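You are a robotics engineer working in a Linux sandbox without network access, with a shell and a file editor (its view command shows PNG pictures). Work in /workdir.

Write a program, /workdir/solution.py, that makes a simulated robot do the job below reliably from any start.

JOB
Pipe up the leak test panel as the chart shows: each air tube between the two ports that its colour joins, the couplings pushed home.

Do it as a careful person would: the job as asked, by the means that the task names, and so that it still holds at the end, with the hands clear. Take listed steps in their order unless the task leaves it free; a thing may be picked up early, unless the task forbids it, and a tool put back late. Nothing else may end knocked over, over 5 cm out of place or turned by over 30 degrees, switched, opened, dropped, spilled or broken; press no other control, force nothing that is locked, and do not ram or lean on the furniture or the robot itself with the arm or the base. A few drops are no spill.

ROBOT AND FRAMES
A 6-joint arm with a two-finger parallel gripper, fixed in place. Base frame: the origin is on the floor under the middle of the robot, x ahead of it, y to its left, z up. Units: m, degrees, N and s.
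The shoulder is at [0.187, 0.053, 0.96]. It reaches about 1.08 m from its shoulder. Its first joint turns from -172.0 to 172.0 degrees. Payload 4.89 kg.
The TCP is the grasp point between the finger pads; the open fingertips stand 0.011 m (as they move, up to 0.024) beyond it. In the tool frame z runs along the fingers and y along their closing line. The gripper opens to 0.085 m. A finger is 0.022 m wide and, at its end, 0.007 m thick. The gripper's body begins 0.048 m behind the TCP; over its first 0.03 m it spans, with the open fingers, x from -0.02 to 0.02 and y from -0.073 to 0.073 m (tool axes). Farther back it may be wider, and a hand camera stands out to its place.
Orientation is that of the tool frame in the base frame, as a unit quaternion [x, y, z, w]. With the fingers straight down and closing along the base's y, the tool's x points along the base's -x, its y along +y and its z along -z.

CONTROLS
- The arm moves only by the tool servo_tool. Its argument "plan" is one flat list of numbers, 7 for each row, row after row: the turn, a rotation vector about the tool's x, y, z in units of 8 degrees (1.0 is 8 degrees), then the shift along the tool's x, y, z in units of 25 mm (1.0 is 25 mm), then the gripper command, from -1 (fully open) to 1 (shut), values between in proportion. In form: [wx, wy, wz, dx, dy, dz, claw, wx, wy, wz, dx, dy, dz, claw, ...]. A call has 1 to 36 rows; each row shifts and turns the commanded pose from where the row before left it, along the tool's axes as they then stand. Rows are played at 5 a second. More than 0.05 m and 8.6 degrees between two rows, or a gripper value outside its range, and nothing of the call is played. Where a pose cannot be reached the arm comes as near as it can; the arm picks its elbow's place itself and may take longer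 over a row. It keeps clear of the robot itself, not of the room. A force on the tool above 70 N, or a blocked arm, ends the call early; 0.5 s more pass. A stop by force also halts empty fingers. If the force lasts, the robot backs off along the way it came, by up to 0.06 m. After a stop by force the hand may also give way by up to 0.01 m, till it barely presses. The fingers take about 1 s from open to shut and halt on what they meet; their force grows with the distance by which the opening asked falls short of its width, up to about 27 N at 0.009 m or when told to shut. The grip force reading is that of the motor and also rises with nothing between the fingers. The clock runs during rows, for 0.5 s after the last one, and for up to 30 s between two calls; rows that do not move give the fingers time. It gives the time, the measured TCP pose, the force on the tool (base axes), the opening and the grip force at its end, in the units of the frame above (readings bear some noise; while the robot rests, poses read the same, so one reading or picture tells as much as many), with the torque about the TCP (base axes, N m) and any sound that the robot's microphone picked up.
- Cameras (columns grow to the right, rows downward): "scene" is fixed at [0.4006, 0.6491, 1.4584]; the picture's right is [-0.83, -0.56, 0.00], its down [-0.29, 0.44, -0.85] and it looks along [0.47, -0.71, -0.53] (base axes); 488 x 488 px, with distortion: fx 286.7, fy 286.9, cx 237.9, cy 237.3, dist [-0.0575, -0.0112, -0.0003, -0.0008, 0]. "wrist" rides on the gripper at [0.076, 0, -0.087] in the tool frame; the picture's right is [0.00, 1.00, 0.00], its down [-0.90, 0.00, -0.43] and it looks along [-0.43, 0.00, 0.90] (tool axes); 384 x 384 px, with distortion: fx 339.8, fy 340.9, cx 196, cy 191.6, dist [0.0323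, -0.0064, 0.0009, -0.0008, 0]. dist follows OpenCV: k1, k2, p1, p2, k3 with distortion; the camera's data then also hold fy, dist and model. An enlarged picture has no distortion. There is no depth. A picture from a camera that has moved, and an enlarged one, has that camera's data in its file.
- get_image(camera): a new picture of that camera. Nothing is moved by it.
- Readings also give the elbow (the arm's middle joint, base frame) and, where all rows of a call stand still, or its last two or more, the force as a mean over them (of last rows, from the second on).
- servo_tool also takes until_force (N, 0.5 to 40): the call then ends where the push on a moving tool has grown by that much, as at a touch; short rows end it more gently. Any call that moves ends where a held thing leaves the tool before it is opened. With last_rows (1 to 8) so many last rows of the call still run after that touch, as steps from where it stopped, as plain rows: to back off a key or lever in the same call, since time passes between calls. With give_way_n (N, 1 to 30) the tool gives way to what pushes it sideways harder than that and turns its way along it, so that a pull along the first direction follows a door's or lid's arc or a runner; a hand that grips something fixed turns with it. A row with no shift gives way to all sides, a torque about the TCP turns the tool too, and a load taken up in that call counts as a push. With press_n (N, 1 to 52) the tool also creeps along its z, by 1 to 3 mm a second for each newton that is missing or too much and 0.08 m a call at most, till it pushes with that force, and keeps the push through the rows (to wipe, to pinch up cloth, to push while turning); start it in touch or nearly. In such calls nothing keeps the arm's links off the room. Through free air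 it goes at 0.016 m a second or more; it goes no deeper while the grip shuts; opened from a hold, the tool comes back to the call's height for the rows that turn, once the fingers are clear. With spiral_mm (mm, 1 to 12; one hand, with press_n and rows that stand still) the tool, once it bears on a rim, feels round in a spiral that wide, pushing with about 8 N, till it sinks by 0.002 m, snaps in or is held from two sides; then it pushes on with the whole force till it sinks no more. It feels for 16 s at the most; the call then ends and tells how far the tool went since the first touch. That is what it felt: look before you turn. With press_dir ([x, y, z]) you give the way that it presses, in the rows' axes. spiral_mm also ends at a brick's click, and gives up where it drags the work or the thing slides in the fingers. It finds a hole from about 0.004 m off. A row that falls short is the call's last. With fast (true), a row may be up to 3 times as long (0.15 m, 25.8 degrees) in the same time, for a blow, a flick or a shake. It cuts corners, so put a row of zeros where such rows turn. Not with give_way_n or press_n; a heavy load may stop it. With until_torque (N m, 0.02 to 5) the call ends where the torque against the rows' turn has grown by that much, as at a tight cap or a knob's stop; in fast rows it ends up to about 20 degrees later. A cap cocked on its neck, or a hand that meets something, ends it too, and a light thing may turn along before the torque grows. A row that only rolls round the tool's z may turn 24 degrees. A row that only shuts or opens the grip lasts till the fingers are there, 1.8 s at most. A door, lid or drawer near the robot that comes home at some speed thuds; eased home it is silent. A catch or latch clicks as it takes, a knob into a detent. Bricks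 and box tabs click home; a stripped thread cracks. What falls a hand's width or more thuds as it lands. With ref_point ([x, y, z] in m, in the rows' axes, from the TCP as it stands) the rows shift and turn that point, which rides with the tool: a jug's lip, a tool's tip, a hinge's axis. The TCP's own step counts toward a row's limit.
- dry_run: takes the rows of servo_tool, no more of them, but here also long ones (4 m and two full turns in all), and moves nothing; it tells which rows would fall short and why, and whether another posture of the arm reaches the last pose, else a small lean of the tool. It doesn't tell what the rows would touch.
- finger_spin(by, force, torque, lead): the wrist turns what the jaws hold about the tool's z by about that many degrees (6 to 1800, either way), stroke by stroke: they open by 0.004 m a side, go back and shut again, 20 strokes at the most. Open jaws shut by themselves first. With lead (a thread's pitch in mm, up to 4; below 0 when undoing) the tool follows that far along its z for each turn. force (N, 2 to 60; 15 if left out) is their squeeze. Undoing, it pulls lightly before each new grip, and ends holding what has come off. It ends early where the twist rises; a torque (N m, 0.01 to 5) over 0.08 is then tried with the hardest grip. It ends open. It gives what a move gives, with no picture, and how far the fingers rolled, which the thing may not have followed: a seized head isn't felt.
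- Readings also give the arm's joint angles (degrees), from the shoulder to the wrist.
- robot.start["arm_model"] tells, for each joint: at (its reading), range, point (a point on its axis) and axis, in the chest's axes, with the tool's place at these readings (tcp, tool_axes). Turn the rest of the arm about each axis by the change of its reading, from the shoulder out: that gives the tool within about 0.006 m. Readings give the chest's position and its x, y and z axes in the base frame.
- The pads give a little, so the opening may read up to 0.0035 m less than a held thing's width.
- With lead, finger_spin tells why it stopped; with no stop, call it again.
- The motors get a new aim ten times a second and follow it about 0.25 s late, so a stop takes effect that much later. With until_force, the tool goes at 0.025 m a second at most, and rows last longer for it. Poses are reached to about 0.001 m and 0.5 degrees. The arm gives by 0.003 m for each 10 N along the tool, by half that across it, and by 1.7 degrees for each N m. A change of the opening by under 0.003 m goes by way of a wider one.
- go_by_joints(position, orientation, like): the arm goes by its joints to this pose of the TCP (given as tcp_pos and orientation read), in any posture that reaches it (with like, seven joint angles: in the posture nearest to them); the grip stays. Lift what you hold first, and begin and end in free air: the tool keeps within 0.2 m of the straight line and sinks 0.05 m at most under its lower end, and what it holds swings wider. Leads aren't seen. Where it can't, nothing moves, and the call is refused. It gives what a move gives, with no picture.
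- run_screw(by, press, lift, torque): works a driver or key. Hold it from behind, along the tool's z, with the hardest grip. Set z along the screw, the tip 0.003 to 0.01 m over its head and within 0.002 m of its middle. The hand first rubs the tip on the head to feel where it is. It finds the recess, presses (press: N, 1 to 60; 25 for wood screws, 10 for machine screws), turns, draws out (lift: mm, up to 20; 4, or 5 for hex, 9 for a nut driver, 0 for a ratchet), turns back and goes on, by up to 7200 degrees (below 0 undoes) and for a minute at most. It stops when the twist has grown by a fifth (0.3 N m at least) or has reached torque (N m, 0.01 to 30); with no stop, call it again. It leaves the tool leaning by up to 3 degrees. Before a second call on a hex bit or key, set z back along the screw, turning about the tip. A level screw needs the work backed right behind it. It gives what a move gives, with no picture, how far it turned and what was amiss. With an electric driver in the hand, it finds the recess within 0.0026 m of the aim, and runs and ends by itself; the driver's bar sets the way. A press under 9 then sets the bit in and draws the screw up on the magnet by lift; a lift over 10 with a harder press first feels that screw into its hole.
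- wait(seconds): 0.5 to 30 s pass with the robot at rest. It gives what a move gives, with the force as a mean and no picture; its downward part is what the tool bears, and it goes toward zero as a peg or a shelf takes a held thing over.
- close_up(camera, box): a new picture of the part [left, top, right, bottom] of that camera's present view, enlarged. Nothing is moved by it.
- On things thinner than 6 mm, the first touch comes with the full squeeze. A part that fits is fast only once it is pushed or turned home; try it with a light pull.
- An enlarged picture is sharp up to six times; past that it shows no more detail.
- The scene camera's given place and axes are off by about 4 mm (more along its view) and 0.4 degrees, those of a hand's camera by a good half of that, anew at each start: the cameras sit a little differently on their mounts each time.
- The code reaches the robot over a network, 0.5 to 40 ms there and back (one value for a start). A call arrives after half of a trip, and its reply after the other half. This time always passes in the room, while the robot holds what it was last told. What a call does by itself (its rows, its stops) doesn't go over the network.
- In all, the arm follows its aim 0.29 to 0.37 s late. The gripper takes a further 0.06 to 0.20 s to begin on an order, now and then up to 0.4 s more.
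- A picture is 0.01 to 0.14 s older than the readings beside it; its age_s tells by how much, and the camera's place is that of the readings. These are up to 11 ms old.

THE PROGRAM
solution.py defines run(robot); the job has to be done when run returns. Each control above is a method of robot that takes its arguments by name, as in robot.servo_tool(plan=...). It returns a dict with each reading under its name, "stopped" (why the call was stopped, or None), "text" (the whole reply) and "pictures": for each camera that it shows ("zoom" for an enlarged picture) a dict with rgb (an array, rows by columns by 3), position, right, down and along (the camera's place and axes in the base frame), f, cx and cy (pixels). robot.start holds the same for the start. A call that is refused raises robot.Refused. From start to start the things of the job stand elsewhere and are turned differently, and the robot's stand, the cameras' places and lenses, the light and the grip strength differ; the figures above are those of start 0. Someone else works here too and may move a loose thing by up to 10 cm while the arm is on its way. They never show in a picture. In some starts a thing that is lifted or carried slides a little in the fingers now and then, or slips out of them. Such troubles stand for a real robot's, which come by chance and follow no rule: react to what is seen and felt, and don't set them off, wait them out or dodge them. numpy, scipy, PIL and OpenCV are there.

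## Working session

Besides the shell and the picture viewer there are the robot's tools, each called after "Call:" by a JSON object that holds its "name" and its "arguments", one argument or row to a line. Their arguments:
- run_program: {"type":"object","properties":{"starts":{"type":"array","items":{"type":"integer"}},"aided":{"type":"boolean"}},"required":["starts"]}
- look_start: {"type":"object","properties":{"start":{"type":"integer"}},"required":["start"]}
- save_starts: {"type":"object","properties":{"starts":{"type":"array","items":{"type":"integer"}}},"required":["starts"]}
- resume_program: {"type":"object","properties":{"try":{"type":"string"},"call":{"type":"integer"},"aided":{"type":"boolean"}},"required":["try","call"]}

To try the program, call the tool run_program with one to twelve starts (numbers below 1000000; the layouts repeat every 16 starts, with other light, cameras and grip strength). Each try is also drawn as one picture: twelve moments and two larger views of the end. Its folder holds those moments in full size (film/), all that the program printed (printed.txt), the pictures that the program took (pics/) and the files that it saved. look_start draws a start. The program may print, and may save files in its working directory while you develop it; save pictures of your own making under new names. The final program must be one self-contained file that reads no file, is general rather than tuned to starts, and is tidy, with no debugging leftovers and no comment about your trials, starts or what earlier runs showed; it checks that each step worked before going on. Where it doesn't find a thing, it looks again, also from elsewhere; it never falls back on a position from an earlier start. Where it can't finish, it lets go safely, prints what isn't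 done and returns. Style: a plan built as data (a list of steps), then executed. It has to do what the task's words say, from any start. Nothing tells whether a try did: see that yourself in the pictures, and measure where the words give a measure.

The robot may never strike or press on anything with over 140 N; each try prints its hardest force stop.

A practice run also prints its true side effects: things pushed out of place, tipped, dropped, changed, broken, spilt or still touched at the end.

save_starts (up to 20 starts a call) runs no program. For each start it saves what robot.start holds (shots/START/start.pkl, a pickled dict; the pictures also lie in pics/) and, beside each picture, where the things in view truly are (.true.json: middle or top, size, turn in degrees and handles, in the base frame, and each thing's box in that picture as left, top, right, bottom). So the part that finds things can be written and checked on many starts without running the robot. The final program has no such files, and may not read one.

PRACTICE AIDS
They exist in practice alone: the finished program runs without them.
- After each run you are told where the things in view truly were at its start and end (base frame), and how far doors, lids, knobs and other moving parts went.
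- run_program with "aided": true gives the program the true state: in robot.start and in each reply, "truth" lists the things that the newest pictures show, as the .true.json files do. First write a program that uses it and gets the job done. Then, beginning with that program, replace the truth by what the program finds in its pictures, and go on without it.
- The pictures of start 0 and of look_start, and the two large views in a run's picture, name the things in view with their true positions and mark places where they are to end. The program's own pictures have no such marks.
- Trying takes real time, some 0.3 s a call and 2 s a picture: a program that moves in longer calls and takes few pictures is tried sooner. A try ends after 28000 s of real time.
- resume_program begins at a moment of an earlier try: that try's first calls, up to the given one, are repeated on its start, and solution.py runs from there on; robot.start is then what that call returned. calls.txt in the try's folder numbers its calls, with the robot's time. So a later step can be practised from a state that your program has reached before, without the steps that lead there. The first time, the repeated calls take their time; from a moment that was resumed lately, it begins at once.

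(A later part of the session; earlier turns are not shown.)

```bash
cd /workdir; cat src/70_job.py
```

```text
# ---------------------------------------------------------------- watching the table

class Watch:
    """Keeps pictures of the table up to date and finds the loose couplings in them."""

    def __init__(self, arm, plan):
        self.arm, self.plan = arm, plan
        self.pictures = {}
        self.fresh = set()
        self.ghosts = []

    @property
    def views(self):
        return list(self.pictures.values())

    def outdate(self, *ys):
        self.fresh = {(x, y) for x, y in self.fresh if not min(ys) - 0.25 < y < max(ys) + 0.25}

    def get_ready(self):
        tip = self.arm.aim[0]
        if tip[2] < 0.105:
            self.arm.move((min(tip[0], -0.06), tip[1], 0.12))
        if abs(heading(-self.arm.aim[1][:, 0])) > 60:
            self.arm.move((min(tip[0], -0.1), tip[1], 0.13), hand_axes(0, 10))
        self.arm.gap = MAX_GAP

    def overview(self, thorough=False):
        """Renew the outdated pictures; if thorough, all of them, and add the front of the table."""
        ys = [round(0.1 * i, 1) for i in range(-5, 6)][::1 if self.arm.tip[1] < 0 else -1]
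        stations = [(-0.12, y) for y in ys]
        self.pictures = {station: self.pictures[station] for station in stations if station in self.fresh}
        if thorough:
            self.pictures = {}
            stations += [(-0.27, y) for y in ys[::-1]]
        self.get_ready()
        for x, y in stations:
            if (x, y) not in self.pictures:
                self.arm.face(np.array([x, y, 0]), 0.34, 0, (8, -12)[round(10 * y) % 2] - 12 * (x < -0.2))
                self.pictures[x, y] = self.arm.look()
        self.fresh = set(stations)
        if self.arm.gains is None:
            self.arm.gains = np.median([view.gains for view in self.views], axis=0)

    def unplugged(self, views, colour):
        seats = [step.goal.middle for step in self.plan if step.done]
        return [coupling for coupling in find_couplings(views, colour)
                if all(np.linalg.norm(coupling.middle - seat) > 0.018 for seat in seats)]

    def loose(self, colour):
        """The couplings of a colour that are still to be plugged, as far as the overview shows them."""
        found = [coupling for coupling in self.unplugged(self.views, colour)
                 if not any(ghost.colour == colour and overlap(coupling, ghost) for ghost in self.ghosts)]
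        return found[:sum(step.colour == colour and not step.done for step in self.plan)]

    def close_views(self, place, slants=((-40, 12), (0, -10), (40, 12))):
        self.get_ready()
        views = []
        for yaw, pitch in slants:
            self.arm.face(np.array([min(place[0], -0.045), place[1], place[2]]), 0.25, yaw, pitch)
            views.append(self.arm.look((90, 86, 302, 298)))
        return views

    def confirm(self, coupling):
        """The coupling as a close look shows it, or None, and the views."""
        views = self.close_views(coupling.middle)
        found = self.unplugged(views, coupling.colour)
        nearest = min(found, key=lambda other: np.linalg.norm(other.middle - coupling.middle), default=None)
        if nearest is None or np.linalg.norm(nearest.middle - coupling.middle) > 0.025:
            self.ghosts.append(coupling)
            return None, views
        return nearest, views

    def cloud(self, middle, radius):
        return tube_cloud(self.views, middle, radius, cell=0.003)

    def along_tube(self, colour):
        """Places all along a tube, from which close looks cover the whole of it."""
        parts = [self.cloud(np.array([-0.2, y]), 0.2) for y in (-0.4, 0, 0.4)]
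        points = np.concatenate([cloud[colours == colour] for cloud, colours in parts])
        places = []
        while len(points) > 10 and len(places) < 6:
            crowd = cKDTree(points[:, :2]).query_ball_point(points[:, :2], 0.045, return_length=True)
            places.append(np.array([*points[np.argmax(crowd), :2], 0.015]))
            points = points[np.linalg.norm((points - places[-1])[:, :2], axis=1) > 0.045]
        return places

    def looks_seated(self, step, views):
        seen = fit_coupling(views, step.goal, shifts=(0.004, 0.001, 0.0003), turns=(2, 1))
        shape = shape_scores(views, step.colour, seen.middle[None], seen.axis[None])[0]
        log("seated", COLOURS[step.colour], len(views), round(seen.score, 2), round(shape, 2), (seen.middle - step.goal.middle) * 1000)  # DEV
        return seen.score > 0.3 and shape > 0.7 and seen.middle[0] > step.goal.middle[0] - 0.002

    def recheck(self):
        """Look at every plugged port again, and reopen the steps whose coupling isn't home."""
        middle, views = np.inf, []
        for step in sorted((step for step in self.plan if step.done), key=lambda step: step.port):
            if abs(step.port - middle) > 0.045:
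                middle = step.port + 0.03
                views = self.close_views((0, middle, PORT_HEIGHT), slants=((0, -10),))
            step.done = self.looks_seated(step, views) or self.looks_seated(step, self.close_views(step.goal.middle))


# ---------------------------------------------------------------- handling

PLUG_PITCHES = (14, 42)
COUPLING_GAPS = (0.012, 0.0152)
TOUCH_FORCE = 4
SNAG_FORCE = 8
PUSH_FORCE = 17


class Hand:
    """Picks couplings up, carries them, and plugs them in or lays them down."""

    def __init__(self, arm):
        self.arm = arm
        self.held = None

    @property
    def holding(self):
        return COUPLING_GAPS[0] < self.arm.reply["finger_gap"] < COUPLING_GAPS[1]

    def note_hold(self, coupling):
        """Keep the coupling's pose in the tool's axes."""
        arm = self.arm
        self.held = Coupling(coupling.colour, (coupling.middle - arm.tip) @ arm.axes,
                             unit(coupling.axis @ arm.axes * (1, 0, 1)))

    @property
    def level_pitch(self):
        """The hand's pitch at which the held coupling is level."""
        return np.degrees(np.arctan(-self.held.axis[2] / self.held.axis[0]))

    def pose_for(self, x, y, z):
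        """The hand's pose that holds the coupling level and square to the panel, with its shoulder here."""
        axes = hand_axes(0, self.level_pitch)
        return np.array([x, y, z]) - axes @ self.held.at(BODY_LENGTH / 2), axes

    @staticmethod
    def approach(grasp):
        halfway = hand_axes(heading(-grasp.axes[:, 0]) / 2, 10)
        return [(np.array([min(grasp.hover[0], -0.075), grasp.hover[1], grasp.hover[2] + 0.035]), halfway),
                (grasp.hover + 0.02 * Z, grasp.axes), (grasp.hover, grasp.axes)]

    def can_take(self, grasp):
        return self.arm.can_reach(self.approach(grasp) + [(grasp.landing, grasp.axes), (grasp.tip, grasp.axes)])

    def hover(self, grasp):
        return self.arm.follow(self.approach(grasp), gap=grasp.gap)

    def still_there(self, coupling):
        view = self.arm.look((70, 0, 322, 252))
        if view.label_at(coupling.middle) == HIDDEN:
            return True
        now = fit_coupling([view], coupling, shifts=(0.001, 0.001, 0.001), turns=(3, 3))
        log("hover", round(now.score, 2), (now.middle - coupling.middle) * 1000)  # DEV
        return now.score > 0.3 and np.linalg.norm(now.middle - coupling.middle) < 0.003

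    def close_on(self, grasp):
        """From the hover, go to the grasp and shut the fingers; False if something is in their way."""
        arm = self.arm
        arm.place(grasp.hover, gap=grasp.landing_gap)
        if arm.move(grasp.above(0.016), step=0.005, until_force=TOUCH_FORCE):
            arm.move(grasp.landing, step=0.0015, until_force=TOUCH_FORCE)
        log("down", (arm.tip - grasp.landing) * 1000, bool(arm.reply["stopped"]))  # DEV
        if np.linalg.norm(arm.tip - grasp.landing) > 0.005:
            return False
        if grasp.slides:
            lift = (arm.tip[2] - grasp.landing[2] + 0.001) * Z if arm.reply["stopped"] else 0
            arm.move(grasp.landing + lift)
            arm.grip(grasp.gap)
            arm.follow([(grasp.tip + lift, grasp.axes), (grasp.tip, grasp.axes)], step=0.002, until_force=TOUCH_FORCE)
            log("slide", (arm.tip - grasp.tip) * 1000, bool(arm.reply["stopped"]))  # DEV
        arm.grip(0)
        log("gap", arm.reply["finger_gap"])  # DEV
        return True

    def back_out(self, grasp):
        self.arm.grip(grasp.gap)
        self.arm.follow([(grasp.landing + 0.002 * Z, grasp.axes)] * bool(grasp.slides and self.arm.tip[2] < grasp.tip[2] + 0.005)
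                        + [(grasp.hover, grasp.axes)], step=0.008)

    def lift(self, coupling, grasp, back):
        """Draw the gripped coupling backward by this much, then take it up to the carrying height."""
        self.note_hold(coupling)
        self.held.middle[1] = 0
        clear = self.arm.aim[0] - back * unit(coupling.axis * (1, 1, 0)) + 0.001 * Z
        return self.arm.follow([(clear, grasp.axes), (clear + grasp.hover - grasp.landing, grasp.axes)],
                               step=0.005, until_force=SNAG_FORCE) and self.holding

    def carry(self, x, y, axes):
        return self.arm.move((x, y, CARRY_HEIGHT), axes, step=0.01, until_force=SNAG_FORCE)

    def check_hold(self):
        """See how the coupling sits in the fingers now; tell whether it can be plugged in like that."""
        arm = self.arm
        view = arm.look((126, 176, 266, 316))
        guess = Coupling(self.held.colour, arm.tip + arm.axes @ self.held.middle, arm.axes @ self.held.axis)
        shifts, tilts = np.array(list(product(np.arange(-0.014, 0.0141, 0.002), (-24, -12, 0, 12, 24)))).T
        middles = guess.at(shifts[:, None])
        axes = np.array([guess.axes @ turn(Y, tilt)[:, 0] for tilt in tilts])
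        best = np.argmax(shape_scores([view], guess.colour, middles, axes) - 4 * np.abs(shifts) - 0.002 * np.abs(tilts))
        seen = fit_coupling([view], Coupling(guess.colour, middles[best], axes[best]), shifts=(0.004, 0.002, 0.0001),
                            turns=(0.3, 8), spans=(0.004, 0.002, 0.001, 0.0006), held=True)
        log("hold", round(seen.score, 2), round(shifts[best] * 1000), tilts[best], (seen.middle - guess.middle) * 1000, round(seen.tilt - guess.tilt, 1), true_error(arm, seen))  # DEV
        if seen.score > 0.3:
            self.note_hold(seen)
        ahead = self.held.middle @ self.held.axis
        return self.holding and PLUG_PITCHES[0] < self.level_pitch < PLUG_PITCHES[1] and -0.003 < ahead < 0.014

    def enter(self, port):
        """Bring the spigot half way into the port, feeling round for the hole if it meets the rim."""
        arm = self.arm
        before = self.pose_for(-SPIGOT_LENGTH - 0.005, port, PORT_HEIGHT)
        way = [self.pose_for(-0.034, port, CARRY_HEIGHT), self.pose_for(-SPIGOT_LENGTH - 0.007, port, PORT_HEIGHT)]
        if not (arm.follow(way, step=0.005, until_force=TOUCH_FORCE) and arm.place(*before)):
            return False
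        inside = self.pose_for(-SPIGOT_LENGTH / 2, port, PORT_HEIGHT)[0]
        inside = inside + BIAS  # DEV
        arm.move(before[0] + BIAS) if BIAS.any() else 0  # DEV
        arm.move(inside, step=0.001, until_force=TOUCH_FORCE)
        log("enter", (arm.tip - inside) * 1000, arm.force, bool(arm.reply["stopped"]))  # DEV
        if self.holding and arm.tip[0] < inside[0] - 0.002:
            arm.follow([arm.aim] * 3, press_n=8, spiral_mm=4, press_dir=[float(v) for v in X @ arm.aim[1]])
            log("spiral", (arm.tip - inside) * 1000, arm.force, arm.reply.get("heard"), arm.reply["text"][:600])  # DEV
            arm.aim = (arm.tip, arm.aim[1])
        return self.holding and arm.tip[0] > inside[0] - 0.004

    def push_home(self, port):
        """Push the coupling in, and try with a light pull whether it has latched."""
        arm = self.arm
        home = self.pose_for(0, port, PORT_HEIGHT)[0][0]
        snapped = "snap" in str(arm.reply.get("heard"))
        arm.move(arm.aim[0] + (home + 0.01 - arm.aim[0][0]) * X, step=0.001, until_force=PUSH_FORCE)
        snapped |= "snap" in str(arm.reply.get("heard"))
        log("push", (arm.tip - self.pose_for(0, port, PORT_HEIGHT)[0]) * 1000, arm.force, arm.reply.get("heard"), bool(arm.reply["stopped"]))  # DEV
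        deepest = arm.tip[0]
        free = arm.move(arm.aim[0] + (deepest - 0.006 - arm.aim[0][0]) * X, step=0.0007, until_force=TOUCH_FORCE)
        log("pull", round((arm.tip[0] - deepest) * 1000, 1), arm.force, not free)  # DEV
        return self.holding and not free and arm.tip[0] > deepest - 0.0015 and (snapped or deepest > home - 0.0015)

    def withdraw(self):
        tip, axes = self.arm.aim
        self.arm.follow([(np.array([min(tip[0], -0.045), *tip[1:]]), axes), (np.array([-0.07, tip[1], CARRY_HEIGHT]), axes)],
                        step=0.003, until_force=2 * SNAG_FORCE)

    def let_go(self):
        arm = self.arm
        arm.grip(max(arm.reply["finger_gap"], 0.006) + 0.01)
        tip, axes = arm.aim
        arm.move(tip + axes[:, 2] * max(0.095 - tip[2], 0.02) / axes[2, 2], step=0.01)
        self.held = None

    def lay_down(self):
        """Lower whatever is in the fingers onto the table, and let go of it."""
        tip, axes = self.arm.aim
        self.arm.move(above_table(tip * (1, 1, 0), axes, 0.026) + 0.001 * Z, step=0.003, until_force=TOUCH_FORCE)
        self.let_go()


# ---------------------------------------------------------------- the job

PATIENCE = 6
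MAX_SETBACKS = 18


class Job:
    def __init__(self, arm, plan):
        self.arm, self.plan = arm, plan
        self.watch, self.hand = Watch(arm, plan), Hand(arm)
        self.setbacks = Counter()
        self.failed_grasps = []
        self.awkward = []

    @property
    def fixture(self):
        return Fixture(max(step.port for step in self.plan) + 0.055, [step.port for step in self.plan if step.done])

    def open_steps(self, colour=None):
        return [step for step in self.plan if not step.done and colour in (None, step.colour)
                and self.setbacks[step.colour] < MAX_SETBACKS]

    # ------------------------------------------------------------ choosing

    def mishaps_at(self, coupling):
        return sum(colour == coupling.colour and np.linalg.norm((place - coupling.middle)[:2]) < 0.012
                   for colour, place in self.awkward)

    def hindrance(self, coupling):
        cloud = strangers(coupling, *tube_cloud(views_of(self.watch.views, coupling.middle), coupling.middle))
        plain = [grasp for grasp in coupling_grasps(coupling) if not grasp.slides]
        best = next(rank_grasps(plain, cloud, self.fixture), None)
        return min(best.cost if best else np.inf, 20) + 15 * self.mishaps_at(coupling)

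    def choose(self):
        """The step that is best taken next, and the coupling for it (None if none is seen)."""
        self.watch.overview()
        steps = self.open_steps()
        counts = Counter(step.colour for step in steps)
        first_cost = {colour: 1000 * (self.setbacks[colour] // PATIENCE) - 300 * (count == 1)
                      - 100 * bool(self.setbacks[colour] % PATIENCE) for colour, count in counts.items()}
        loose = {coupling: self.hindrance(coupling) for colour in counts for coupling in self.watch.loose(colour)}
        log("loose", [(COLOURS[c.colour][:3], *(c.middle * 1000).round().astype(int).tolist(), round(c.yaw), round(c.tilt), round(h)) for c, h in loose.items()])  # DEV
        for coupling, hindrance in loose.items():
            first_cost[coupling.colour] += 0.5 * hindrance
        colour = tube_order(steps, loose, first_cost)[0]
        ends = {coupling: cost for coupling, cost in loose.items() if coupling.colour == colour}
        if len(ends) < counts[colour]:
            self.watch.overview(thorough=True)
            ends = {coupling: self.hindrance(coupling) for coupling in self.watch.loose(colour)}

        def cost(option):
            step, coupling = option
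            return ends[coupling] + 5 * abs(step.port - coupling.middle[1]) \
                + sum(first_end_cost(step, coupling, partner) for partner in ends if partner is not coupling)

        return min(product(self.open_steps(colour), ends), key=cost, default=(self.open_steps(colour)[0], None))

    def free_spot(self, step, least=0.0):
        """A clear place on the table, at least this far from the hand, that the step's tube can reach."""
        here = self.arm.tip[:2]
        cloud, colours = self.watch.cloud(np.array([-0.16, here[1]]), 0.18)
        others = [end.at(s) for end in self.watch.loose(step.colour) for s in (-0.015, 0, 0.02)]
        things = np.vstack([cloud[colours != step.colour], *others, X])[:, :2]
        spots = np.array(list(product(np.arange(-0.24, -0.085, 0.01), here[1] + np.arange(-0.14, 0.141, 0.01))))
        way = np.linalg.norm(spots - here, axis=1)
        merit = np.minimum(cKDTree(things).query(spots)[0], 0.035) - 0.08 * way - (way < least)
        merit -= np.maximum(np.abs(spots[:, 1]) - self.fixture.half_width, 0)
        if step.other_port in self.fixture.seated:
            merit -= np.maximum(np.linalg.norm(spots - (0, step.other_port), axis=1) - 0.2, 0)
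        return spots[np.argmax(merit)]

    def best_grasp(self, grasps, cloud):
        ranked = rank_grasps(grasps, cloud, self.fixture, self.failed_grasps)
        return next((grasp for grasp in islice(ranked, 40) if self.hand.can_take(grasp)), None)

    # ------------------------------------------------------------ acting

    def park(self, step):
        """Lay the held coupling down in a clear place, turned toward the panel."""
        hand = self.hand
        yaw = 0
        if hand.held.axis[0] > 0:
            yaw = 110 * np.sign(heading(-self.arm.aim[1][:, 0]))
        spot = self.free_spot(step)
        log("park", spot * 1000, yaw)  # DEV
        hand.carry(*spot, hand_axes(yaw, np.clip(hand.level_pitch, 0, 35)))
        hand.lay_down()

    def tug(self, step, views, goal):
        """Take the step's tube where it is free, near the goal, and draw it toward a clear place."""
        cloud, colours = tube_cloud(views, goal, radius=0.08)
        own = colours == step.colour
        grasp = self.best_grasp(tube_grasps(cloud[own], goal), cloud[~own])
        log("tug", grasp and (grasp.tip * 1000, round(grasp.cost, 1)))  # DEV
        if grasp is None or not self.hand.hover(grasp):
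            return
        self.failed_grasps.append(grasp)
        if not self.hand.close_on(grasp):
            self.hand.back_out(grasp)
            return
        spot = self.free_spot(step, least=0.06)
        self.arm.move((*spot, 0.035), step=0.005, until_force=TOUCH_FORCE)
        self.hand.lay_down()

    def search(self, step):
        """Look closely all along the step's tube; a loose coupling and its views, or None after shifting the tube."""
        places = self.watch.along_tube(step.colour)
        log("search", [(p * 1000).round() for p in places])  # DEV
        views = []
        for place in sorted(places, key=lambda place: np.linalg.norm(place[:2] - (0, step.other_port))):
            views = self.watch.close_views(place)
            for glimpse in self.watch.unplugged(views, step.colour):
                coupling, close_views = self.watch.confirm(glimpse)
                if coupling:
                    return coupling, close_views
            self.watch.outdate(place[1])
        if places:
            self.tug(step, views, place)
        return None, views

    def pick(self, step, coupling, views):
        """Take the coupling up; the grasp, or None if that didn't work."""
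        hand = self.hand
        cloud = strangers(coupling, *tube_cloud(views, coupling.middle, radius=0.08))
        grasp = self.best_grasp(coupling_grasps(coupling), cloud)
        log("seen", coupling.middle * 1000, round(coupling.yaw), round(coupling.tilt), true_error(self.arm, coupling), grasp and describe(grasp, coupling))  # DEV
        if grasp is None or self.mishaps_at(coupling) % 4 == 3:
            self.awkward.append((step.colour, coupling.middle))
            self.tug(step, self.watch.close_views(coupling.at(-0.05)), coupling.at(-0.04))
            return None
        if not (hand.hover(grasp) and hand.still_there(coupling)):
            self.failed_grasps.append(grasp)
            return None
        if not (hand.close_on(grasp) and hand.holding):
            hand.back_out(grasp)
        elif hand.lift(coupling, grasp, draw_back(coupling, grasp, cloud)):
            return grasp
        else:
            hand.lay_down()
        self.failed_grasps.append(grasp)
        self.awkward.append((step.colour, coupling.middle))
        return None

    def attempt(self, step, coupling):
        """One try at a step; it ends with empty fingers, and tells whether the coupling is home."""
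        hand = self.hand
        log("STEP", COLOURS[step.colour], round(step.port, 3), "t", self.arm.reply["time_s"], "pic", _n[0], "call", self.arm.robot.calls)  # DEV
        if coupling:
            self.watch.outdate(coupling.middle[1])
        coupling, views = self.watch.confirm(coupling) if coupling else self.search(step)
        if coupling is None:
            return False
        self.watch.outdate(coupling.middle[1], step.port)
        grasp = self.pick(step, coupling, views)
        if grasp is None:
            return False
        if not grasp.plugs:
            self.park(step)
            return False
        if not hand.carry(-0.115, step.port, hand_axes(0, hand.level_pitch)):
            self.awkward.append((step.colour, self.arm.tip))
            hand.lay_down() if hand.holding else hand.let_go()
            return False
        if hand.check_hold():
            if hand.enter(step.port) and hand.push_home(step.port):
                hand.let_go()
                return True
            hand.withdraw()
        self.park(step) if hand.holding else hand.let_go()
        return False

    def execute(self):
        for _ in range(3):
            while self.open_steps():
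                checkpoint(self)  # DEV
                step, coupling = self.choose()
                step.done = self.attempt(step, coupling)
                self.setbacks[step.colour] += not step.done
            self.watch.recheck()
            if not self.open_steps():
                break


def run(robot):
    robot = Spy(robot)  # DEV
    arm = Arm(robot)
    if RESUME: return resume(arm)  # DEV
    ports = survey_panel(arm)
    plan = build_plan(read_chart(arm, ports))
    job = Job(arm, plan)
    job.execute()
    arm.move((-0.3, 0, 0.3), hand_axes(0, 10))
    print("done", sum(step.done for step in plan), "setbacks", {COLOURS[c]: n for c, n in job.setbacks.items() if n})
```

```bash
cd /workdir; cat dev/log.py dev/s.py dev/top.py dev/m.py dev/off.py
```

```text
import pickle, sys
np.set_printoptions(precision=1,suppress=True,linewidth=200)
_look=Arm.look
_n=[0]
TAG=['']
def log(*a):
    if a[0]=='row': a=[x.round(4).tolist() if isinstance(x,np.ndarray) else x for x in a]
    print(*a,file=open('log.txt','a'))
def true_error(arm,k):
    T=[t for t in (arm.robot.last_truth or []) if t['name']==COLOURS[k.colour]+' coupling']
    E=[((k.at(0.0065)-(np.array(t['centre'])-arm.origin)@arm.frame)@k.axes*1000,t['tilt']) for t in T]
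    E=[e for e in E if np.linalg.norm(e[0])<15]
    return 'TRUE %s %s'%E[0] if E else ''
def look(self,box=None):
    v=_look(self,box)
    _n[0]+=1; v.n=_n[0]
    who=TAG[0] or sys._getframe(1).f_code.co_name
    ok,png=cv2.imencode('.png',np.round(v.rgb/v.gains).astype(np.uint8))
    pickle.dump(dict(png=png,gains=v.gains,place=v.place,axes=v.axes,f=v.f,centre=v.centre,dist=v.dist,tip=self.tip,hand=self.axes,gap=self.reply['finger_gap'],origin=self.origin,frame=self.frame,truth=getattr(self.robot,'last_truth',None)),open('v%03d_%s.pkl'%(_n[0],who.strip('<>')),'wb'))
    return v
Arm.look=look
class Spy:
    def __init__(s,r): s._r=r; s.start=r.start; s.Refused=r.Refused; s.last_truth=None; s.calls=0
    def __getattr__(s,k):
        f=getattr(s._r,k)
        def g(**a):
            s.calls+=1
            o=f(**a)
            if 'truth' in o: s.last_truth=o['truth']
            if o['stopped'] and 'as much as was asked' not in o['stopped']: log('  !stop',s.calls,o['stopped'][:150])
            if o.get('heard') and o['heard']!='snap': log('  !heard',s.calls,o['heard'])
            if k=='servo_tool' and ('short' in o['text']): log('  !short',s.calls,[l for l in o['text'].split('\n') if 'short' in l][0][:200])
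            return o
        return g
BIAS=np.zeros(3)
RESUME=None
def describe(g,k):
    rel=np.degrees(np.arcsin(g.axes[:,2]@k.axis))
    return 'G(c%.1f p%d off%d sl%d gap%d/%d %s)'%(g.cost,round(rel),round((g.tip-k.middle)@k.axis*1000),round((g.landing-g.tip)@k.axis*1000),g.landing_gap*1000,g.gap*1000,'' if g.plugs else 'RELOC')
def checkpoint(job):
    a=job.arm
    st=dict(origin=a.origin.tolist(),frame=a.frame.tolist(),mount=a.mount.tolist(),plan=[(s.colour,float(s.port),float(s.other_port),bool(s.done)) for s in job.plan])
    print(a.robot.calls,repr(st),file=open('states.txt','a'))
    log('CP',a.robot.calls)
def resume(arm):
    arm.set_frame(np.array(RESUME['origin']),np.array(RESUME['frame'])); arm.mount=np.array(RESUME['mount'])
    arm.gap=arm.reply['finger_gap']
    job=Job(arm,[Step(*s) for s in RESUME['plan']])
    if 'experiment' in globals(): return experiment(job)
    job.execute()
    print("done", sum(step.done for step in job.plan), "setbacks", {COLOURS[c]: n for c, n in job.setbacks.items() if n})
import sys,re
# compact log: successes in one word, others in full
run=sys.argv[1]; full=len(sys.argv)>2
T=open('/workdir/runs/%s/log.txt'%run).read().replace('np.float64','')
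def short(l):
    l=re.sub(r'hover ([0-9.]+) \[.*?\]',r'hov\1',l); l=re.sub(r'TRUE \[.*?\] \d+','',l)
    l=re.sub(r'^(enter|push) (\[.*?\]) \[.*?\]',r'\1\2',l); l=re.sub(r'^pull (\S+) \[.*?\]',r'pull\1',l)
    l=re.sub(r'^seen \[(.*?)\]',lambda m:'at'+','.join(str(round(float(x))) for x in m[1].split()),l)
    l=re.sub(r'^(down|slide) \[(.*?)\]',lambda m:m[1][:2]+','.join(str(round(float(x))) for x in m[2].split()),l)
    l=re.sub(r'^STEP (\w+) (\S+) t \S+ pic (\d+).*',r'\1\2 v\3',l)
    return re.sub(r' +',' ',l.replace('False','F').replace('True','T')).replace('[ ','[').strip()
ok=[]
for blk in T.split('\nCP ')[1:]:
    L=[l for l in blk.split('\n') if re.match(r'\d+$|STEP|seen|hover|down|slide|gap|hold|enter|spiral|push|pull|park|tug|search|  !|carry|note',l) and not re.search('resync|it sank|!short',l)]
    s=' '.join(short(l)[:110] for l in L)
    good=re.search(r'snap.* pull\S+ T',s)
    if good and not full and ('spiral' not in s or run<'012') and '!' not in s:
        m=re.match(r'(\d+) (\S+)',s); sl=re.search(r' sl(-?\d+) gap',s)
        ok.append(m[2]+('' if not sl or sl[1]=='0' else '/sl'+sl[1]))
    else:
        if ok: print('   ok',*ok); ok=[]
        print(s)
if ok: print('   ok',*ok)
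S=[l.split() for l in T.replace('[',' ').split('\n') if l.startswith('seated')]
if S: print('   seated n=%d min fit %s shape %s dx %s'%(len(S),min(float(s[3]) for s in S),min(float(s[4]) for s in S),min(float(s[5]) for s in S)))
# top.py RUN:pic ...  -> orthophoto strips from the latest overview pictures before pic
from off import *
def top(run,upto,sc=1100):
    F=[f for f in sorted(glob.glob('/workdir/runs/%s/v*_overview.pkl'%run)) if int(os.path.basename(f)[1:4])<=upto]
    last={}
    for f in F[::-1]:
        d=pickle.load(open(f,'rb'))
        if d['place'][0]>-0.33 or d['axes'][0,2]>0.45:
            if d['axes'][0,2]>0.15: last.setdefault(round(d['place'][1]*10),f)
        if len(last)==11: break
    y,x=np.meshgrid(np.arange(0.45,-0.42,-1/sc),np.arange(0.01,-0.27,-1/sc))
    P=np.dstack([x,y,np.interp(x,(-0.13,-0.03),(0.005,0.046))])
    out=np.zeros((*x.shape,3),np.uint8)
    for i,f in last.items():
        v=lv(f); m=np.abs(y-0.1*i)<=0.0505
        out[m]=cv2.remap(bgr(v),v.project(P).astype(np.float32),None,cv2.INTER_LINEAR)[m]
    cv2.putText(out,'%s v%d'%(run[4:],upto),(4,out.shape[0]-6),0,0.6,(255,0,255),2)
    return out
mont([top(a.split(':')[0],int(p)) for a in sys.argv[1:] for p in a.split(':')[1].split(',')],2)
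import sys,cv2,numpy as np,pickle,os
def load(f):
    if f.endswith('.pkl'):
        d=pickle.load(open(f,'rb'))
        return (d['rgb'] if 'rgb' in d else cv2.imdecode(d['png'],1))[...,::-1].copy()
    return cv2.imread(f)
def mont(ims,n,out='/workdir/view/m.png',sc=1):
    h=max(i.shape[0] for i in ims); w=max(i.shape[1] for i in ims)
    ims=[cv2.copyMakeBorder(i,0,h-i.shape[0],0,w-i.shape[1],0) for i in ims]
    while len(ims)%n: ims.append(ims[0]*0)
    m=np.vstack([np.hstack(ims[i:i+n]) for i in range(0,len(ims),n)])
    if sc!=1: m=cv2.resize(m,None,fx=sc,fy=sc,interpolation=cv2.INTER_CUBIC if sc>1 else cv2.INTER_AREA)
    cv2.imwrite(out,m)
if __name__=='__main__':
    n=int(sys.argv[1]); sc=float(sys.argv[2]); ims=[]
    for f in sys.argv[3:]:
        im=load(f); cv2.putText(im,os.path.basename(f)[:-4],(3,16),0,0.6,(255,0,255),2); ims.append(im)
    mont(ims,n,sc=sc)
import glob,pickle,sys,os
_src=''.join(open(f).read() for f in sorted(glob.glob('/workdir/src/*.py')))
open('/tmp/cur.py','w').write(_src)
sys.path.insert(0,'/tmp'); sys.path.insert(0,'/workdir/dev')
from cur import *
import cur
from m import mont
np.set_printoptions(precision=4,suppress=True,linewidth=200)
def lv(f,gains=True):
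    d=pickle.load(open(f,'rb'))
    v=View(dict(rgb=cv2.imdecode(d['png'],1),f=d['f'][0],fy=d['f'][1],cx=d['centre'][0],cy=d['centre'][1],dist=d['dist']),d['place'],d['axes'],(d['tip'],d['hand'],d['gap']),d['gains'] if gains else None)
    v.d=d; v.name=f
    if int(f.split('runs/')[1][:3])>9: v.centre=d['centre']
    return v
def lvs(pat): return [lv(f) for f in sorted(glob.glob(pat))]
def bgr(v): return np.clip(v.rgb,0,255).astype(np.uint8)[...,::-1].copy()
PAL=np.array([(0,0,255),(0,128,255),(0,230,230),(0,180,0),(255,60,0),(200,0,160),(0,0,0),(150,150,150),(255,255,255)],np.uint8)
def lab(v): return PAL[v.labels]
def draw(im,v,k,col=(255,255,0)):
    p=v.project(k.middle+cur.BODY_RIMS@k.axes.T)
    cv2.polylines(im,[cv2.convexHull((p*16).astype(np.int32))],True,col,1,cv2.LINE_AA,4)
    a,b=(v.project(np.array([k.at(0.015),k.at(0.03)]))).astype(int); cv2.line(im,tuple(map(int,a)),tuple(map(int,b)),col,1)
```

Call:
{"name": "resume_program", "arguments": {
  "try": "011_start0",
  "call": 411,
  "aided": true
}}

```text
start 0: the program ran to its end; ended at 946 s after 227 calls; force stops 0; side effects: none; picture: runs/012_start0/film.png
truly, at the start (base frame, m): blue air tube middle [0.606, 0.112, 0.743]; blue coupling middle [0.694, 0.173, 0.747], turned -68.0 degrees; blue coupling middle [0.711, 0.13, 0.747], turned -68.0 degrees; black air tube middle [0.627, -0.091, 0.744]; red air tube middle [0.542, 0.295, 0.743]; red coupling middle [0.647, 0.282, 0.747], turned -110.0 degrees; red coupling middle [0.632, 0.239, 0.747], turned -110.0 degrees; green air tube middle [0.524, -0.207, 0.745]; green coupling middle [0.625, -0.171, 0.747], turned -80.0 degrees; green coupling middle [0.63, -0.217, 0.747], turned -83.0 degrees; yellow air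 tube middle [0.603, -0.025, 0.745]; yellow coupling middle [0.678, 0.05, 0.747], turned -57.0 degrees; yellow coupling middle [0.703, 0.009, 0.747], turned -61.0 degrees; orange air tube middle [0.608, -0.382, 0.743]; orange coupling middle [0.712, -0.358, 0.747], turned -90.0 degrees; orange coupling middle [0.712, -0.404, 0.747], turned -90.0 degrees
truly, at the end (base frame, m): blue air tube middle [0.671, 0.163, 0.763]; blue coupling middle [0.765, 0.082, 0.785], turned -89.0 degrees; black air tube middle [0.552, 0.168, 0.744]; black coupling middle [0.667, 0.175, 0.747], turned -96.0 degrees; black coupling middle [0.641, 0.147, 0.747], turned -80.0 degrees; red air tube middle [0.529, 0.043, 0.743]; red coupling middle [0.638, 0.071, 0.747], turned -92.0 degrees; red coupling middle [0.627, -0.003, 0.747], turned -93.0 degrees; green air tube middle [0.55, -0.144, 0.745]; green coupling middle [0.657, -0.176, 0.747], turned 90.0 degrees; green coupling middle [0.651, -0.102, 0.747], turned 93.0 degrees; yellow air tube middle [0.638, -0.061, 0.744]; yellow coupling middle [0.692, 0.026, 0.747], turned 157.0 degrees; yellow coupling middle [0.718, 0.0, 0.748], turned 125.0 degrees; orange air tube middle [0.671, -0.325, 0.764]; orange coupling middle [0.765, -0.242, 0.785], turned -90.0 degrees
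```

```bash
cd /workdir; cat runs/012_start0/log.txt | cut -c1-200; ls runs/012_start0/*.png; python3 dev/m.py 3 0.8 runs/012_start0/x*.png; cp view/m.png view/m1.png; cd dev; python3 top.py 012_start0:$(grep 'note overview' ../runs/012_start0/log.txt | awk '{print $3}' | paste -sd,)
```

```text
note overview 11
note 6 [-234.2  -10.8   44. ] (array([-214.1,  -29.9,    0.6]), np.float64(5.528555688423518), np.float64(-35.148250359702416))
down [-0.4  0.7 -0.4] False
gap 0.0037
note True True True 0.003
note overview 25
note 0 [-313.6  393.7   42. ] (array([-302.3,  393.4,    0.6]), np.float64(3.8646135261487635), np.float64(81.40686558843663))
down [-0.4  0.3 -0.2] True
gap 0.0035
note True True True 0.0032
note overview 39
note 3 [-277.8 -280.5   34. ] (array([-263.1, -289. ,    0.6]), np.float64(4.19157753100343), np.float64(-50.99949976995186))
down [-0.6  0.2 -0.2] False
gap 0.0038
note True True True 0.0032
note overview 53
runs/012_start0/film.png
runs/012_start0/x0_a.png
runs/012_start0/x0_b.png
runs/012_start0/x3_a.png
runs/012_start0/x3_b.png
runs/012_start0/x6_a.png
runs/012_start0/x6_b.png
```

View /workdir/view/m1.png

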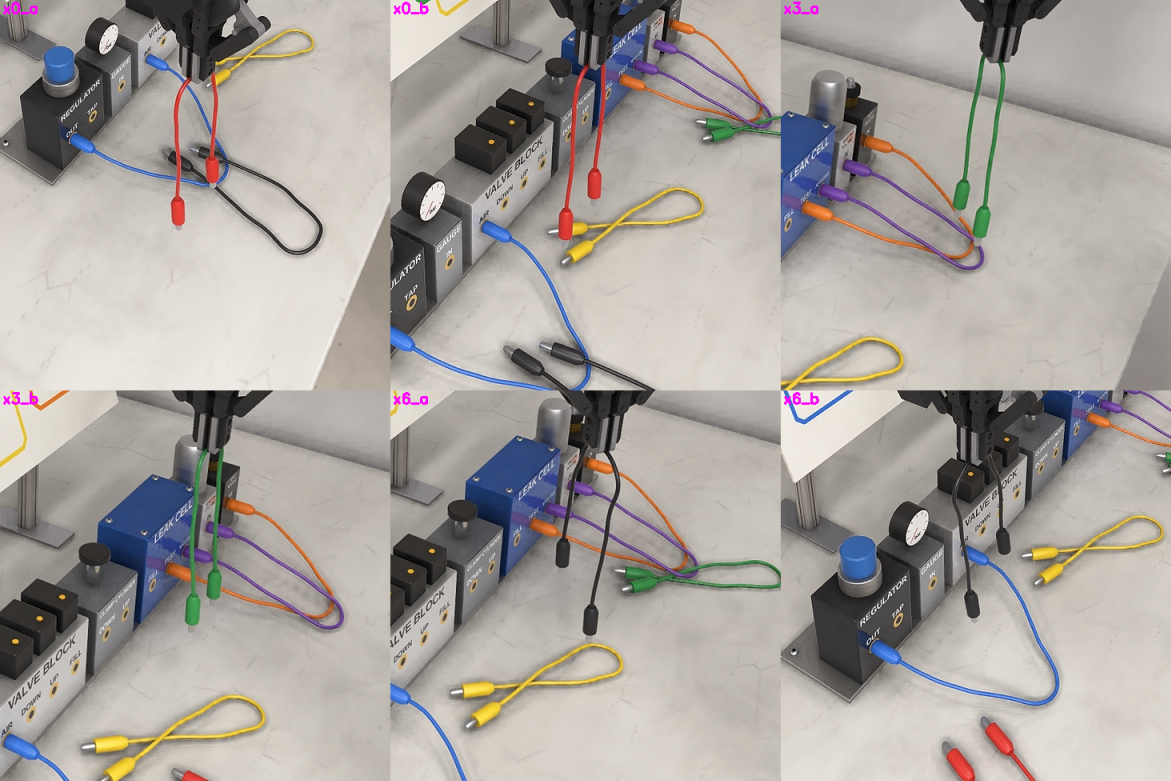

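View /workdir/view/m.png

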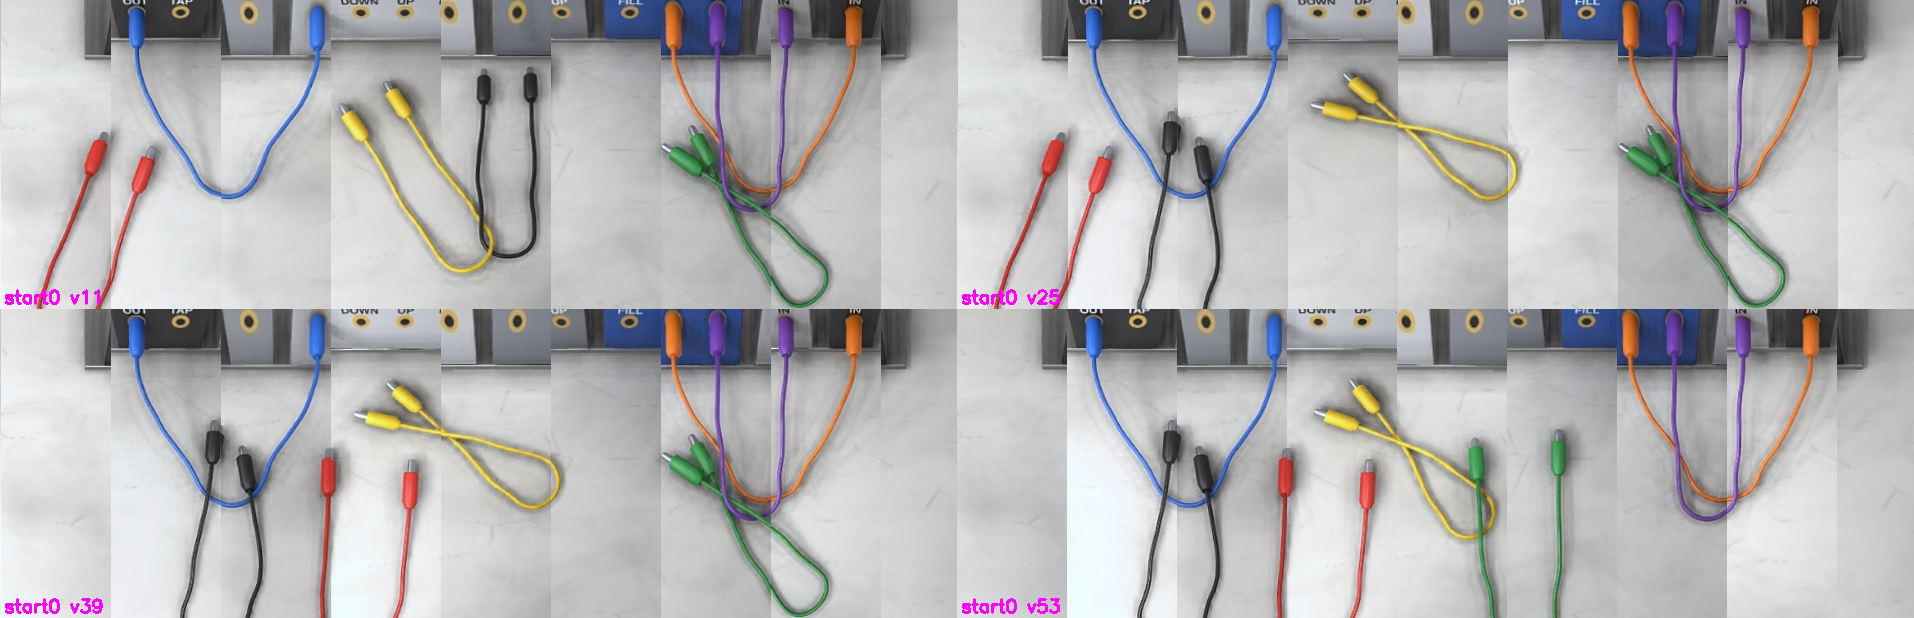

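```bash
cd /workdir; for s in 0 4 5 6 7 14; do echo "== $s"; grep -E '^(enter|spiral|push|pull)' runs/011_start$s/log.txt | sed -E 's/\[ +/[/g; s/ +/ /g' | cut -c1-52 | awk '/^enter/{printf "\n"} {printf "%s | ",$0}' | sed 's/True/T/g; s/False/F/g' | head -9; echo; done | cut -c1-200
```

```text
== 0

enter [-1.7 -0.1 -0.5] [1. -0.7 -1.5] T | push [0.3 -0.5 -0.3] [-1.6 -0.5 -0.1] snap T | pull 0.0 [-0.6 -0.4 0.3] T | 
enter [-1.5 0.1 -1. ] [3.1 -1.8 -0.5] T | push [-0.1 0. -0.9] [-1.8 -0.2 2. ] snap T | pull -0.1 [0.9 -0.1 0.8] T | 
enter [-2. -0. -0.1] [0.9 0.1 -0.1] T | spiral [4.6 -0.4 0.6] [-0.3 2.4 -0.5] None time_s: 3 | push [1.2 -0. 0.6] [-0.2 -0.1 -0.9] snap T | pull -0.1 [-0.5 0.2 0. ] T | 
enter [-2.2 -0.3 -0.1] [0.6 -0.6 -1.1] T | spiral [6. -0.1 1.5] [-0.6 0.5 -0.6] snap time_s: 44 | push [0.7 -0.1 1.2] [-1.4 -0. 0.9] None T | pull 0.1 [-0.7 -0. -1.1] T | 
enter [-2. 0.2 -0.9] [0.8 0.3 -0.1] T | push [0.1 0.4 -0.9] [-0.8 0.8 1.5] snap T | pull -0.0 [-0.5 -1.3 0.7] T | 
enter [-2.7 -0.1 -0.8] [0.2 -0.3 -1.1] T | spiral [2. -0.8 -1. ] [-0.7 1.5 -0.9] None time_s: 5 | push [-0.3 -0.6 -0.9] [-1. 0.6 1.9] snap T | pull -0.1 [0.8 0.5 0. ] T | 
enter [-1.6 0.7 -0.7] [3.4 1.2 -0.2] T | push [0.2 0.4 -0.6] [-1.1 -0.1 0.1] snap T | pull -0.1 [0.4 0.2 0.1] T | 
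enter [-2.9 0.6 -0.5] [0.2 -0.6 -0.6] T | spiral [1.6 -0.6 -0.3] [-1.6 0.5 1.5] None time_s: 7 | push [-0.6 -0. -0.8] [-1.1 -0.2 2.7] snap T | pull -0.1 [0.7 1.2 0.8] T | 

== 4

enter [-1.7 0.3 -0.1] [2. 0.4 -0.6] T | push [-0.2 0.2 0.1] [-1.2 -1.3 0.1] snap T | pull -0.0 [1. 1.5 -1.7] T | 
enter [-2.6 -0.2 -0.5] [1.5 0.6 -0.5] T | spiral [5.8 -1.6 1.1] [1.4 1.5 -1.1] snap time_s: 25 | push [0.7 -0.8 0.3] [-1.2 3.8 -0.4] None T | pull 0.1 [2.9 2.7 0. ] T | 
enter [-3.2 -0.1 -0. ] [-0.2 0.2 -0.2] T | spiral [6.1 0.2 -1.4] [-8.5 -1. 8.7] snap time_s: 35 | push [0.3 0.2 -2.2] [-1.4 0.4 2.8] None T | pull -0.0 [1.1 -0.3 0.9] T | 
enter [-4.4 0.4 -0.5] [-0.2 -0.2 -0.2] T | spiral [3.1 -0.3 0.5] [0.7 0. 0.1] None time_s: 438. | push [0.7 -0.1 -0.1] [-1.1 0.2 0.3] snap T | pull 0.0 [-0.4 0.6 0. ] T | 
enter [-2.3 -0. -0.7] [2.7 0.1 -0.8] T | spiral [5.3 -0.1 -0.3] [0.1 0.6 0.8] snap time_s: 52 | push [0. -0.2 0.1] [0.4 0.6 -0.4] None T | pull -0.1 [1.5 2.8 0.1] T | 
enter [-2.7 -0.2 -0.7] [1.2 -0.6 0. ] T | spiral [5.9 -0.5 0.2] [-0.8 0.4 -0.4] snap time_s: 6 | push [0. -0.4 0.1] [-0.4 -0.1 -0.1] None T | pull -0.1 [-0.1 0.6 0.1] T | 
enter [-1.8 -0. -0.8] [2.5 0.2 -1.1] T | push [-0.8 -0.3 -0.4] [-0.9 0.5 0.4] snap T | pull 0.0 [0.8 0. 0.2] T | 
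enter [-2. 0.6 -0.7] [2.1 0.1 -0.5] T | spiral [5.6 0.5 1.2] [-0.7 0.2 -0.1] snap time_s: 79 | push [0.4 0.5 0.8] [-1.4 0.2 -1.7] None T | pull -0.0 [-0.2 -0.2 0.1] T | 

== 5

enter [-0.7 0. -1. ] [2.6 0.8 -1.5] T | push [0.2 0.2 -1. ] [-0.7 -0.3 -0.6] snap T | pull -0.0 [-0.2 -1.1 0.4] T | 
enter [-3. 0. -0.7] [1.2 -1.5 -1.4] T | spiral [1.7 -1.2 -0.3] [0.1 -0.7 -1.2] None time_s:  | push [-0.8 -0.9 -0. ] [-0.4 0.9 -0.2] snap T | pull -0.0 [0.5 0.2 0.2] T | 
enter [-2.2 -0.4 -0.4] [0.3 0.3 -0.9] T | spiral [3. -1.1 -1.2] [-0.5 -1. -0.8] None time_s: 3 | push [0.8 -0.8 -0.8] [-2.1 1.6 2.3] snap T | pull -0.1 [0.2 0.1 1. ] T | 
enter [-2. -0.4 -0.9] [-1.2 0.4 -0.2] T | push [0.2 -0.3 -0.6] [-2.1 0.2 -1.1] snap T | pull 0.0 [-0.2 -0.2 0.6] T | 
enter [-7.2 -0.2 -0.2] [-0.2 -2.6 -0.7] T | spiral [-0. -1.1 -0.1] [-0.4 -0.6 1.4] None time_s:  | push [-2.4 -0.7 0.3] [-1.4 1.2 2.1] snap T | pull -0.1 [-0.8 0.2 1. ] T | 
enter [-1.9 0.4 -0.6] [3.8 -0.3 -1.3] T | push [-0.8 0.2 0. ] [-1. -0.8 0. ] snap T | pull -0.1 [0.4 -0.7 -0.2] T | 
enter [-1.1 -0.2 -1.2] [3.1 0.6 -0.4] T | push [-0.2 0. -0.8] [-0.5 0.3 0.2] snap T | pull -0.1 [0.2 0.5 0.4] T | 
enter [-3. -0.1 -1.1] [0.4 0.6 -0.3] T | spiral [1.6 -0.7 -1.2] [-0.5 0.9 -0.2] None time_s:  | push [-0.7 -0.2 -0.8] [-2. 0.2 2.3] snap T | pull -0.0 [0.4 0.4 0.2] T | 

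== 6

enter [-2.7 -0. 0.4] [-0.4 0.1 -0.9] T | spiral [3.4 -1.3 2.4] [-0.2 1.6 -0.3] None time_s: 1 | push [1.1 -0.3 1.1] [-0.8 1.3 -2.1] snap T | pull 0.0 [-0.6 0.9 -2.4] T | 
enter [-3.4 -0.1 -0.6] [-1. 0.5 -1.3] T | spiral [5.8 0.1 0.4] [-0.6 1.4 -0.1] snap time_s: 24 | push [0.7 0.3 0.1] [-0.3 1.3 0.5] None T | pull -0.1 [-0. 0.7 0.1] T | 
enter [-1.9 0.5 -0.3] [2.1 0.6 -1.6] T | push [0. 0.5 -0.1] [-1.3 -1. -0.7] snap T | pull -0.1 [0.7 0.1 0.3] T | 
enter [-2.7 0.1 -1.2] [0.6 1. -2.8] T | spiral [6.5 0.5 -0.9] [-0.6 -0.4 -1. ] snap time_s:  | push [0.8 0.4 -0.7] [-1.4 -0.8 -1.1] None T | pull 0.0 [-0.3 0.2 0.3] T | 
enter [-2.8 0.4 -0.5] [-0.5 -1. -0.4] T | spiral [5.1 -0.2 -0.8] [-0.6 0.2 0.4] None time_s: 5 | push [0.3 0.2 -0.5] [-0.7 0.7 -1.1] snap T | pull -0.0 [-0.3 -0.5 -0.2] T | 
enter [-2.3 0.3 -0.4] [0.3 0.2 0.4] T | spiral [5.7 0.2 3.4] [-6.3 -1.4 -3.1] None time_s: 6 | push [5.5 0.4 4.5] [-18.6 0.9 1.1] snap F | pull -0.2 [-0.4 0.4 0.6] T | 
enter [-1.2 0.2 0.1] [2.3 0.8 -1.5] T | push [0.3 0.1 -0.1] [-1.5 0.6 -1.6] snap T | pull -0.0 [0.6 0.6 -0.3] T | 
enter [-2. 0.1 -0.8] [2. 0. -0.3] T | spiral [5. 0.1 1.1] [-1. -0.3 -0.6] None time_s: 862 | push [1.3 0.1 0.5] [-0.6 -0.2 -0.5] snap T | pull -0.1 [-0.9 -0.5 0.2] T | 

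== 7

enter [-4.8 -0.2 -0.6] [0.2 1.5 -3. ] T | spiral [4.7 0.1 2.4] [-7.3 3.9 -10.2] None time_s: 1 | push [-0.3 -0.1 2.4] [-1.5 1.9 -1.7] snap T | pull -0.1 [0.3 0.9 0.2] T | 
enter [-2.6 -0.2 -0.3] [0. 0.6 -0.5] T | spiral [5.2 0.8 2.2] [-5.5 -9.2 -1.7] None time_s: 2 | push [0.9 0.8 1.6] [-0.2 0.6 -1.5] snap T | pull 0.0 [0.3 -0.5 0.1] T | 
enter [-1.9 -0.3 -0.2] [3.1 0.1 -1. ] T | push [-0.6 0.1 -0.9] [-0.1 0. 0.3] snap T | pull -0.0 [0.1 0.3 -0.1] T | 
enter [-2.9 0.2 -0.5] [1.1 -0.1 -1.6] T | spiral [5.2 1.1 -1.7] [1.3 -1.6 0.1] snap time_s: 40 | push [-0.1 0.7 -1.1] [-1.2 -1.7 2.2] None T | pull -0.0 [0.8 -0.4 0.9] T | 
enter [-2.4 0.4 -0.2] [1.5 0.3 -0.4] T | spiral [6.1 0.6 2.7] [-5.9 -0.5 -1.2] snap time_s: 5 | push [1.6 0.7 1.8] [0. 0.8 -3.6] None T | pull -0.1 [0.7 0.9 -5.2] T | 
enter [-7.2 -0.4 1.1] [-0.3 0.5 -0.4] T | spiral [0.6 0.4 0.1] [-2.2 0.6 0.1] None time_s: 588 | push [-0.9 0.3 -0. ] [-1.7 -0.1 -1. ] snap T | pull -0.0 [-0.3 0.1 0.3] T | 
enter [-2.7 0.1 -0.1] [1.7 0.4 0. ] T | spiral [4.7 -0.4 2.8] [-6.8 0.6 -2.4] None time_s: 7 | push [5.1 -0.2 2.9] [-20. 0.9 1.9] snap F | pull 0.5 [-0.1 0.3 0.2] T | 
enter [-2.4 0.2 -0.7] [0.5 -0.2 -0.1] T | spiral [6.5 0.4 1. ] [-9.6 -1.7 -0.1] snap time_s: 1 | push [1.5 0.6 0.7] [-2.5 0.8 -0.5] None T | pull -0.1 [2.6 -2.4 -2.7] T | 

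== 14

enter [-2.7 -0.2 -0.5] [0.9 1. -0.9] T | spiral [5. 0. -1.5] [0.8 0.2 0.2] snap time_s: 152.6 | push [0.1 -0.4 -1.1] [-0.7 0.3 0.3] None T | pull -0.1 [0.4 0.3 -0.5] T | 
enter [-5.7 -0.5 -0. ] [-1.2 0.5 -0.2] T | spiral [2.6 -1.6 3.1] [-0.8 0.1 -0.2] None time_s: 2 | push [2.7 -0.8 0.8] [-0.3 0.7 -2.1] snap T | pull 0.1 [0.6 -0.2 -1.6] T | 
enter [-2.4 0.2 1.1] [3.6 -0.7 0.3] T | spiral [5.7 0.3 0.8] [-1.3 -0.2 -2.3] snap time_s: 3 | push [0.3 0.1 0.9] [0.6 -0.6 0.8] None T | pull -0.1 [1.7 0. 0.2] T | 
enter [-3.9 -0.2 -0.1] [1.3 0.2 -0.2] T | spiral [6.1 0.1 2.2] [0.1 0.4 -0.8] snap time_s: 415 | push [0.8 -0. 1.6] [-0.8 0.2 -0.5] None T | pull 0.0 [-0.1 0.1 -0.8] T | 
enter [-2.8 0.2 0. ] [2.4 -0.2 -1.1] T | spiral [5.1 0. -0.1] [-1.1 0.2 -0.8] None time_s: 50 | push [0.8 0.1 0.2] [-0.8 0.5 -0.4] snap T | pull -0.2 [1.1 0.5 -0.1] T | 
enter [-2.3 -0.1 -0.4] [2.7 0.1 0.4] T | spiral [6.2 0.3 3.1] [-9.5 -4.9 0.5] None time_s: 59 | push [5.5 0.1 1.5] [-24. -5.2 0.6] snap F | pull -0.1 [0.5 -2.7 -3.1] T | 
enter [-2.5 0.1 -0.9] [2.6 -0.1 -0.2] T | spiral [6.1 -0.2 0.8] [-0.7 0.9 0.3] snap time_s: 68 | push [1.4 0.1 -0.1] [-0.7 -0.8 -1. ] None T | pull -0.1 [0.5 -0.3 -2. ] T | 
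enter [-3.3 -0.4 -0.7] [0.1 -0.1 0.1] T | spiral [7. -0.4 1.6] [1. -1. -0.9] snap time_s: 787. | push [2.1 -0.5 2. ] [0.8 -0.3 0.2] None T | pull -0.0 [0.2 -0.8 -0.2] T | 
```

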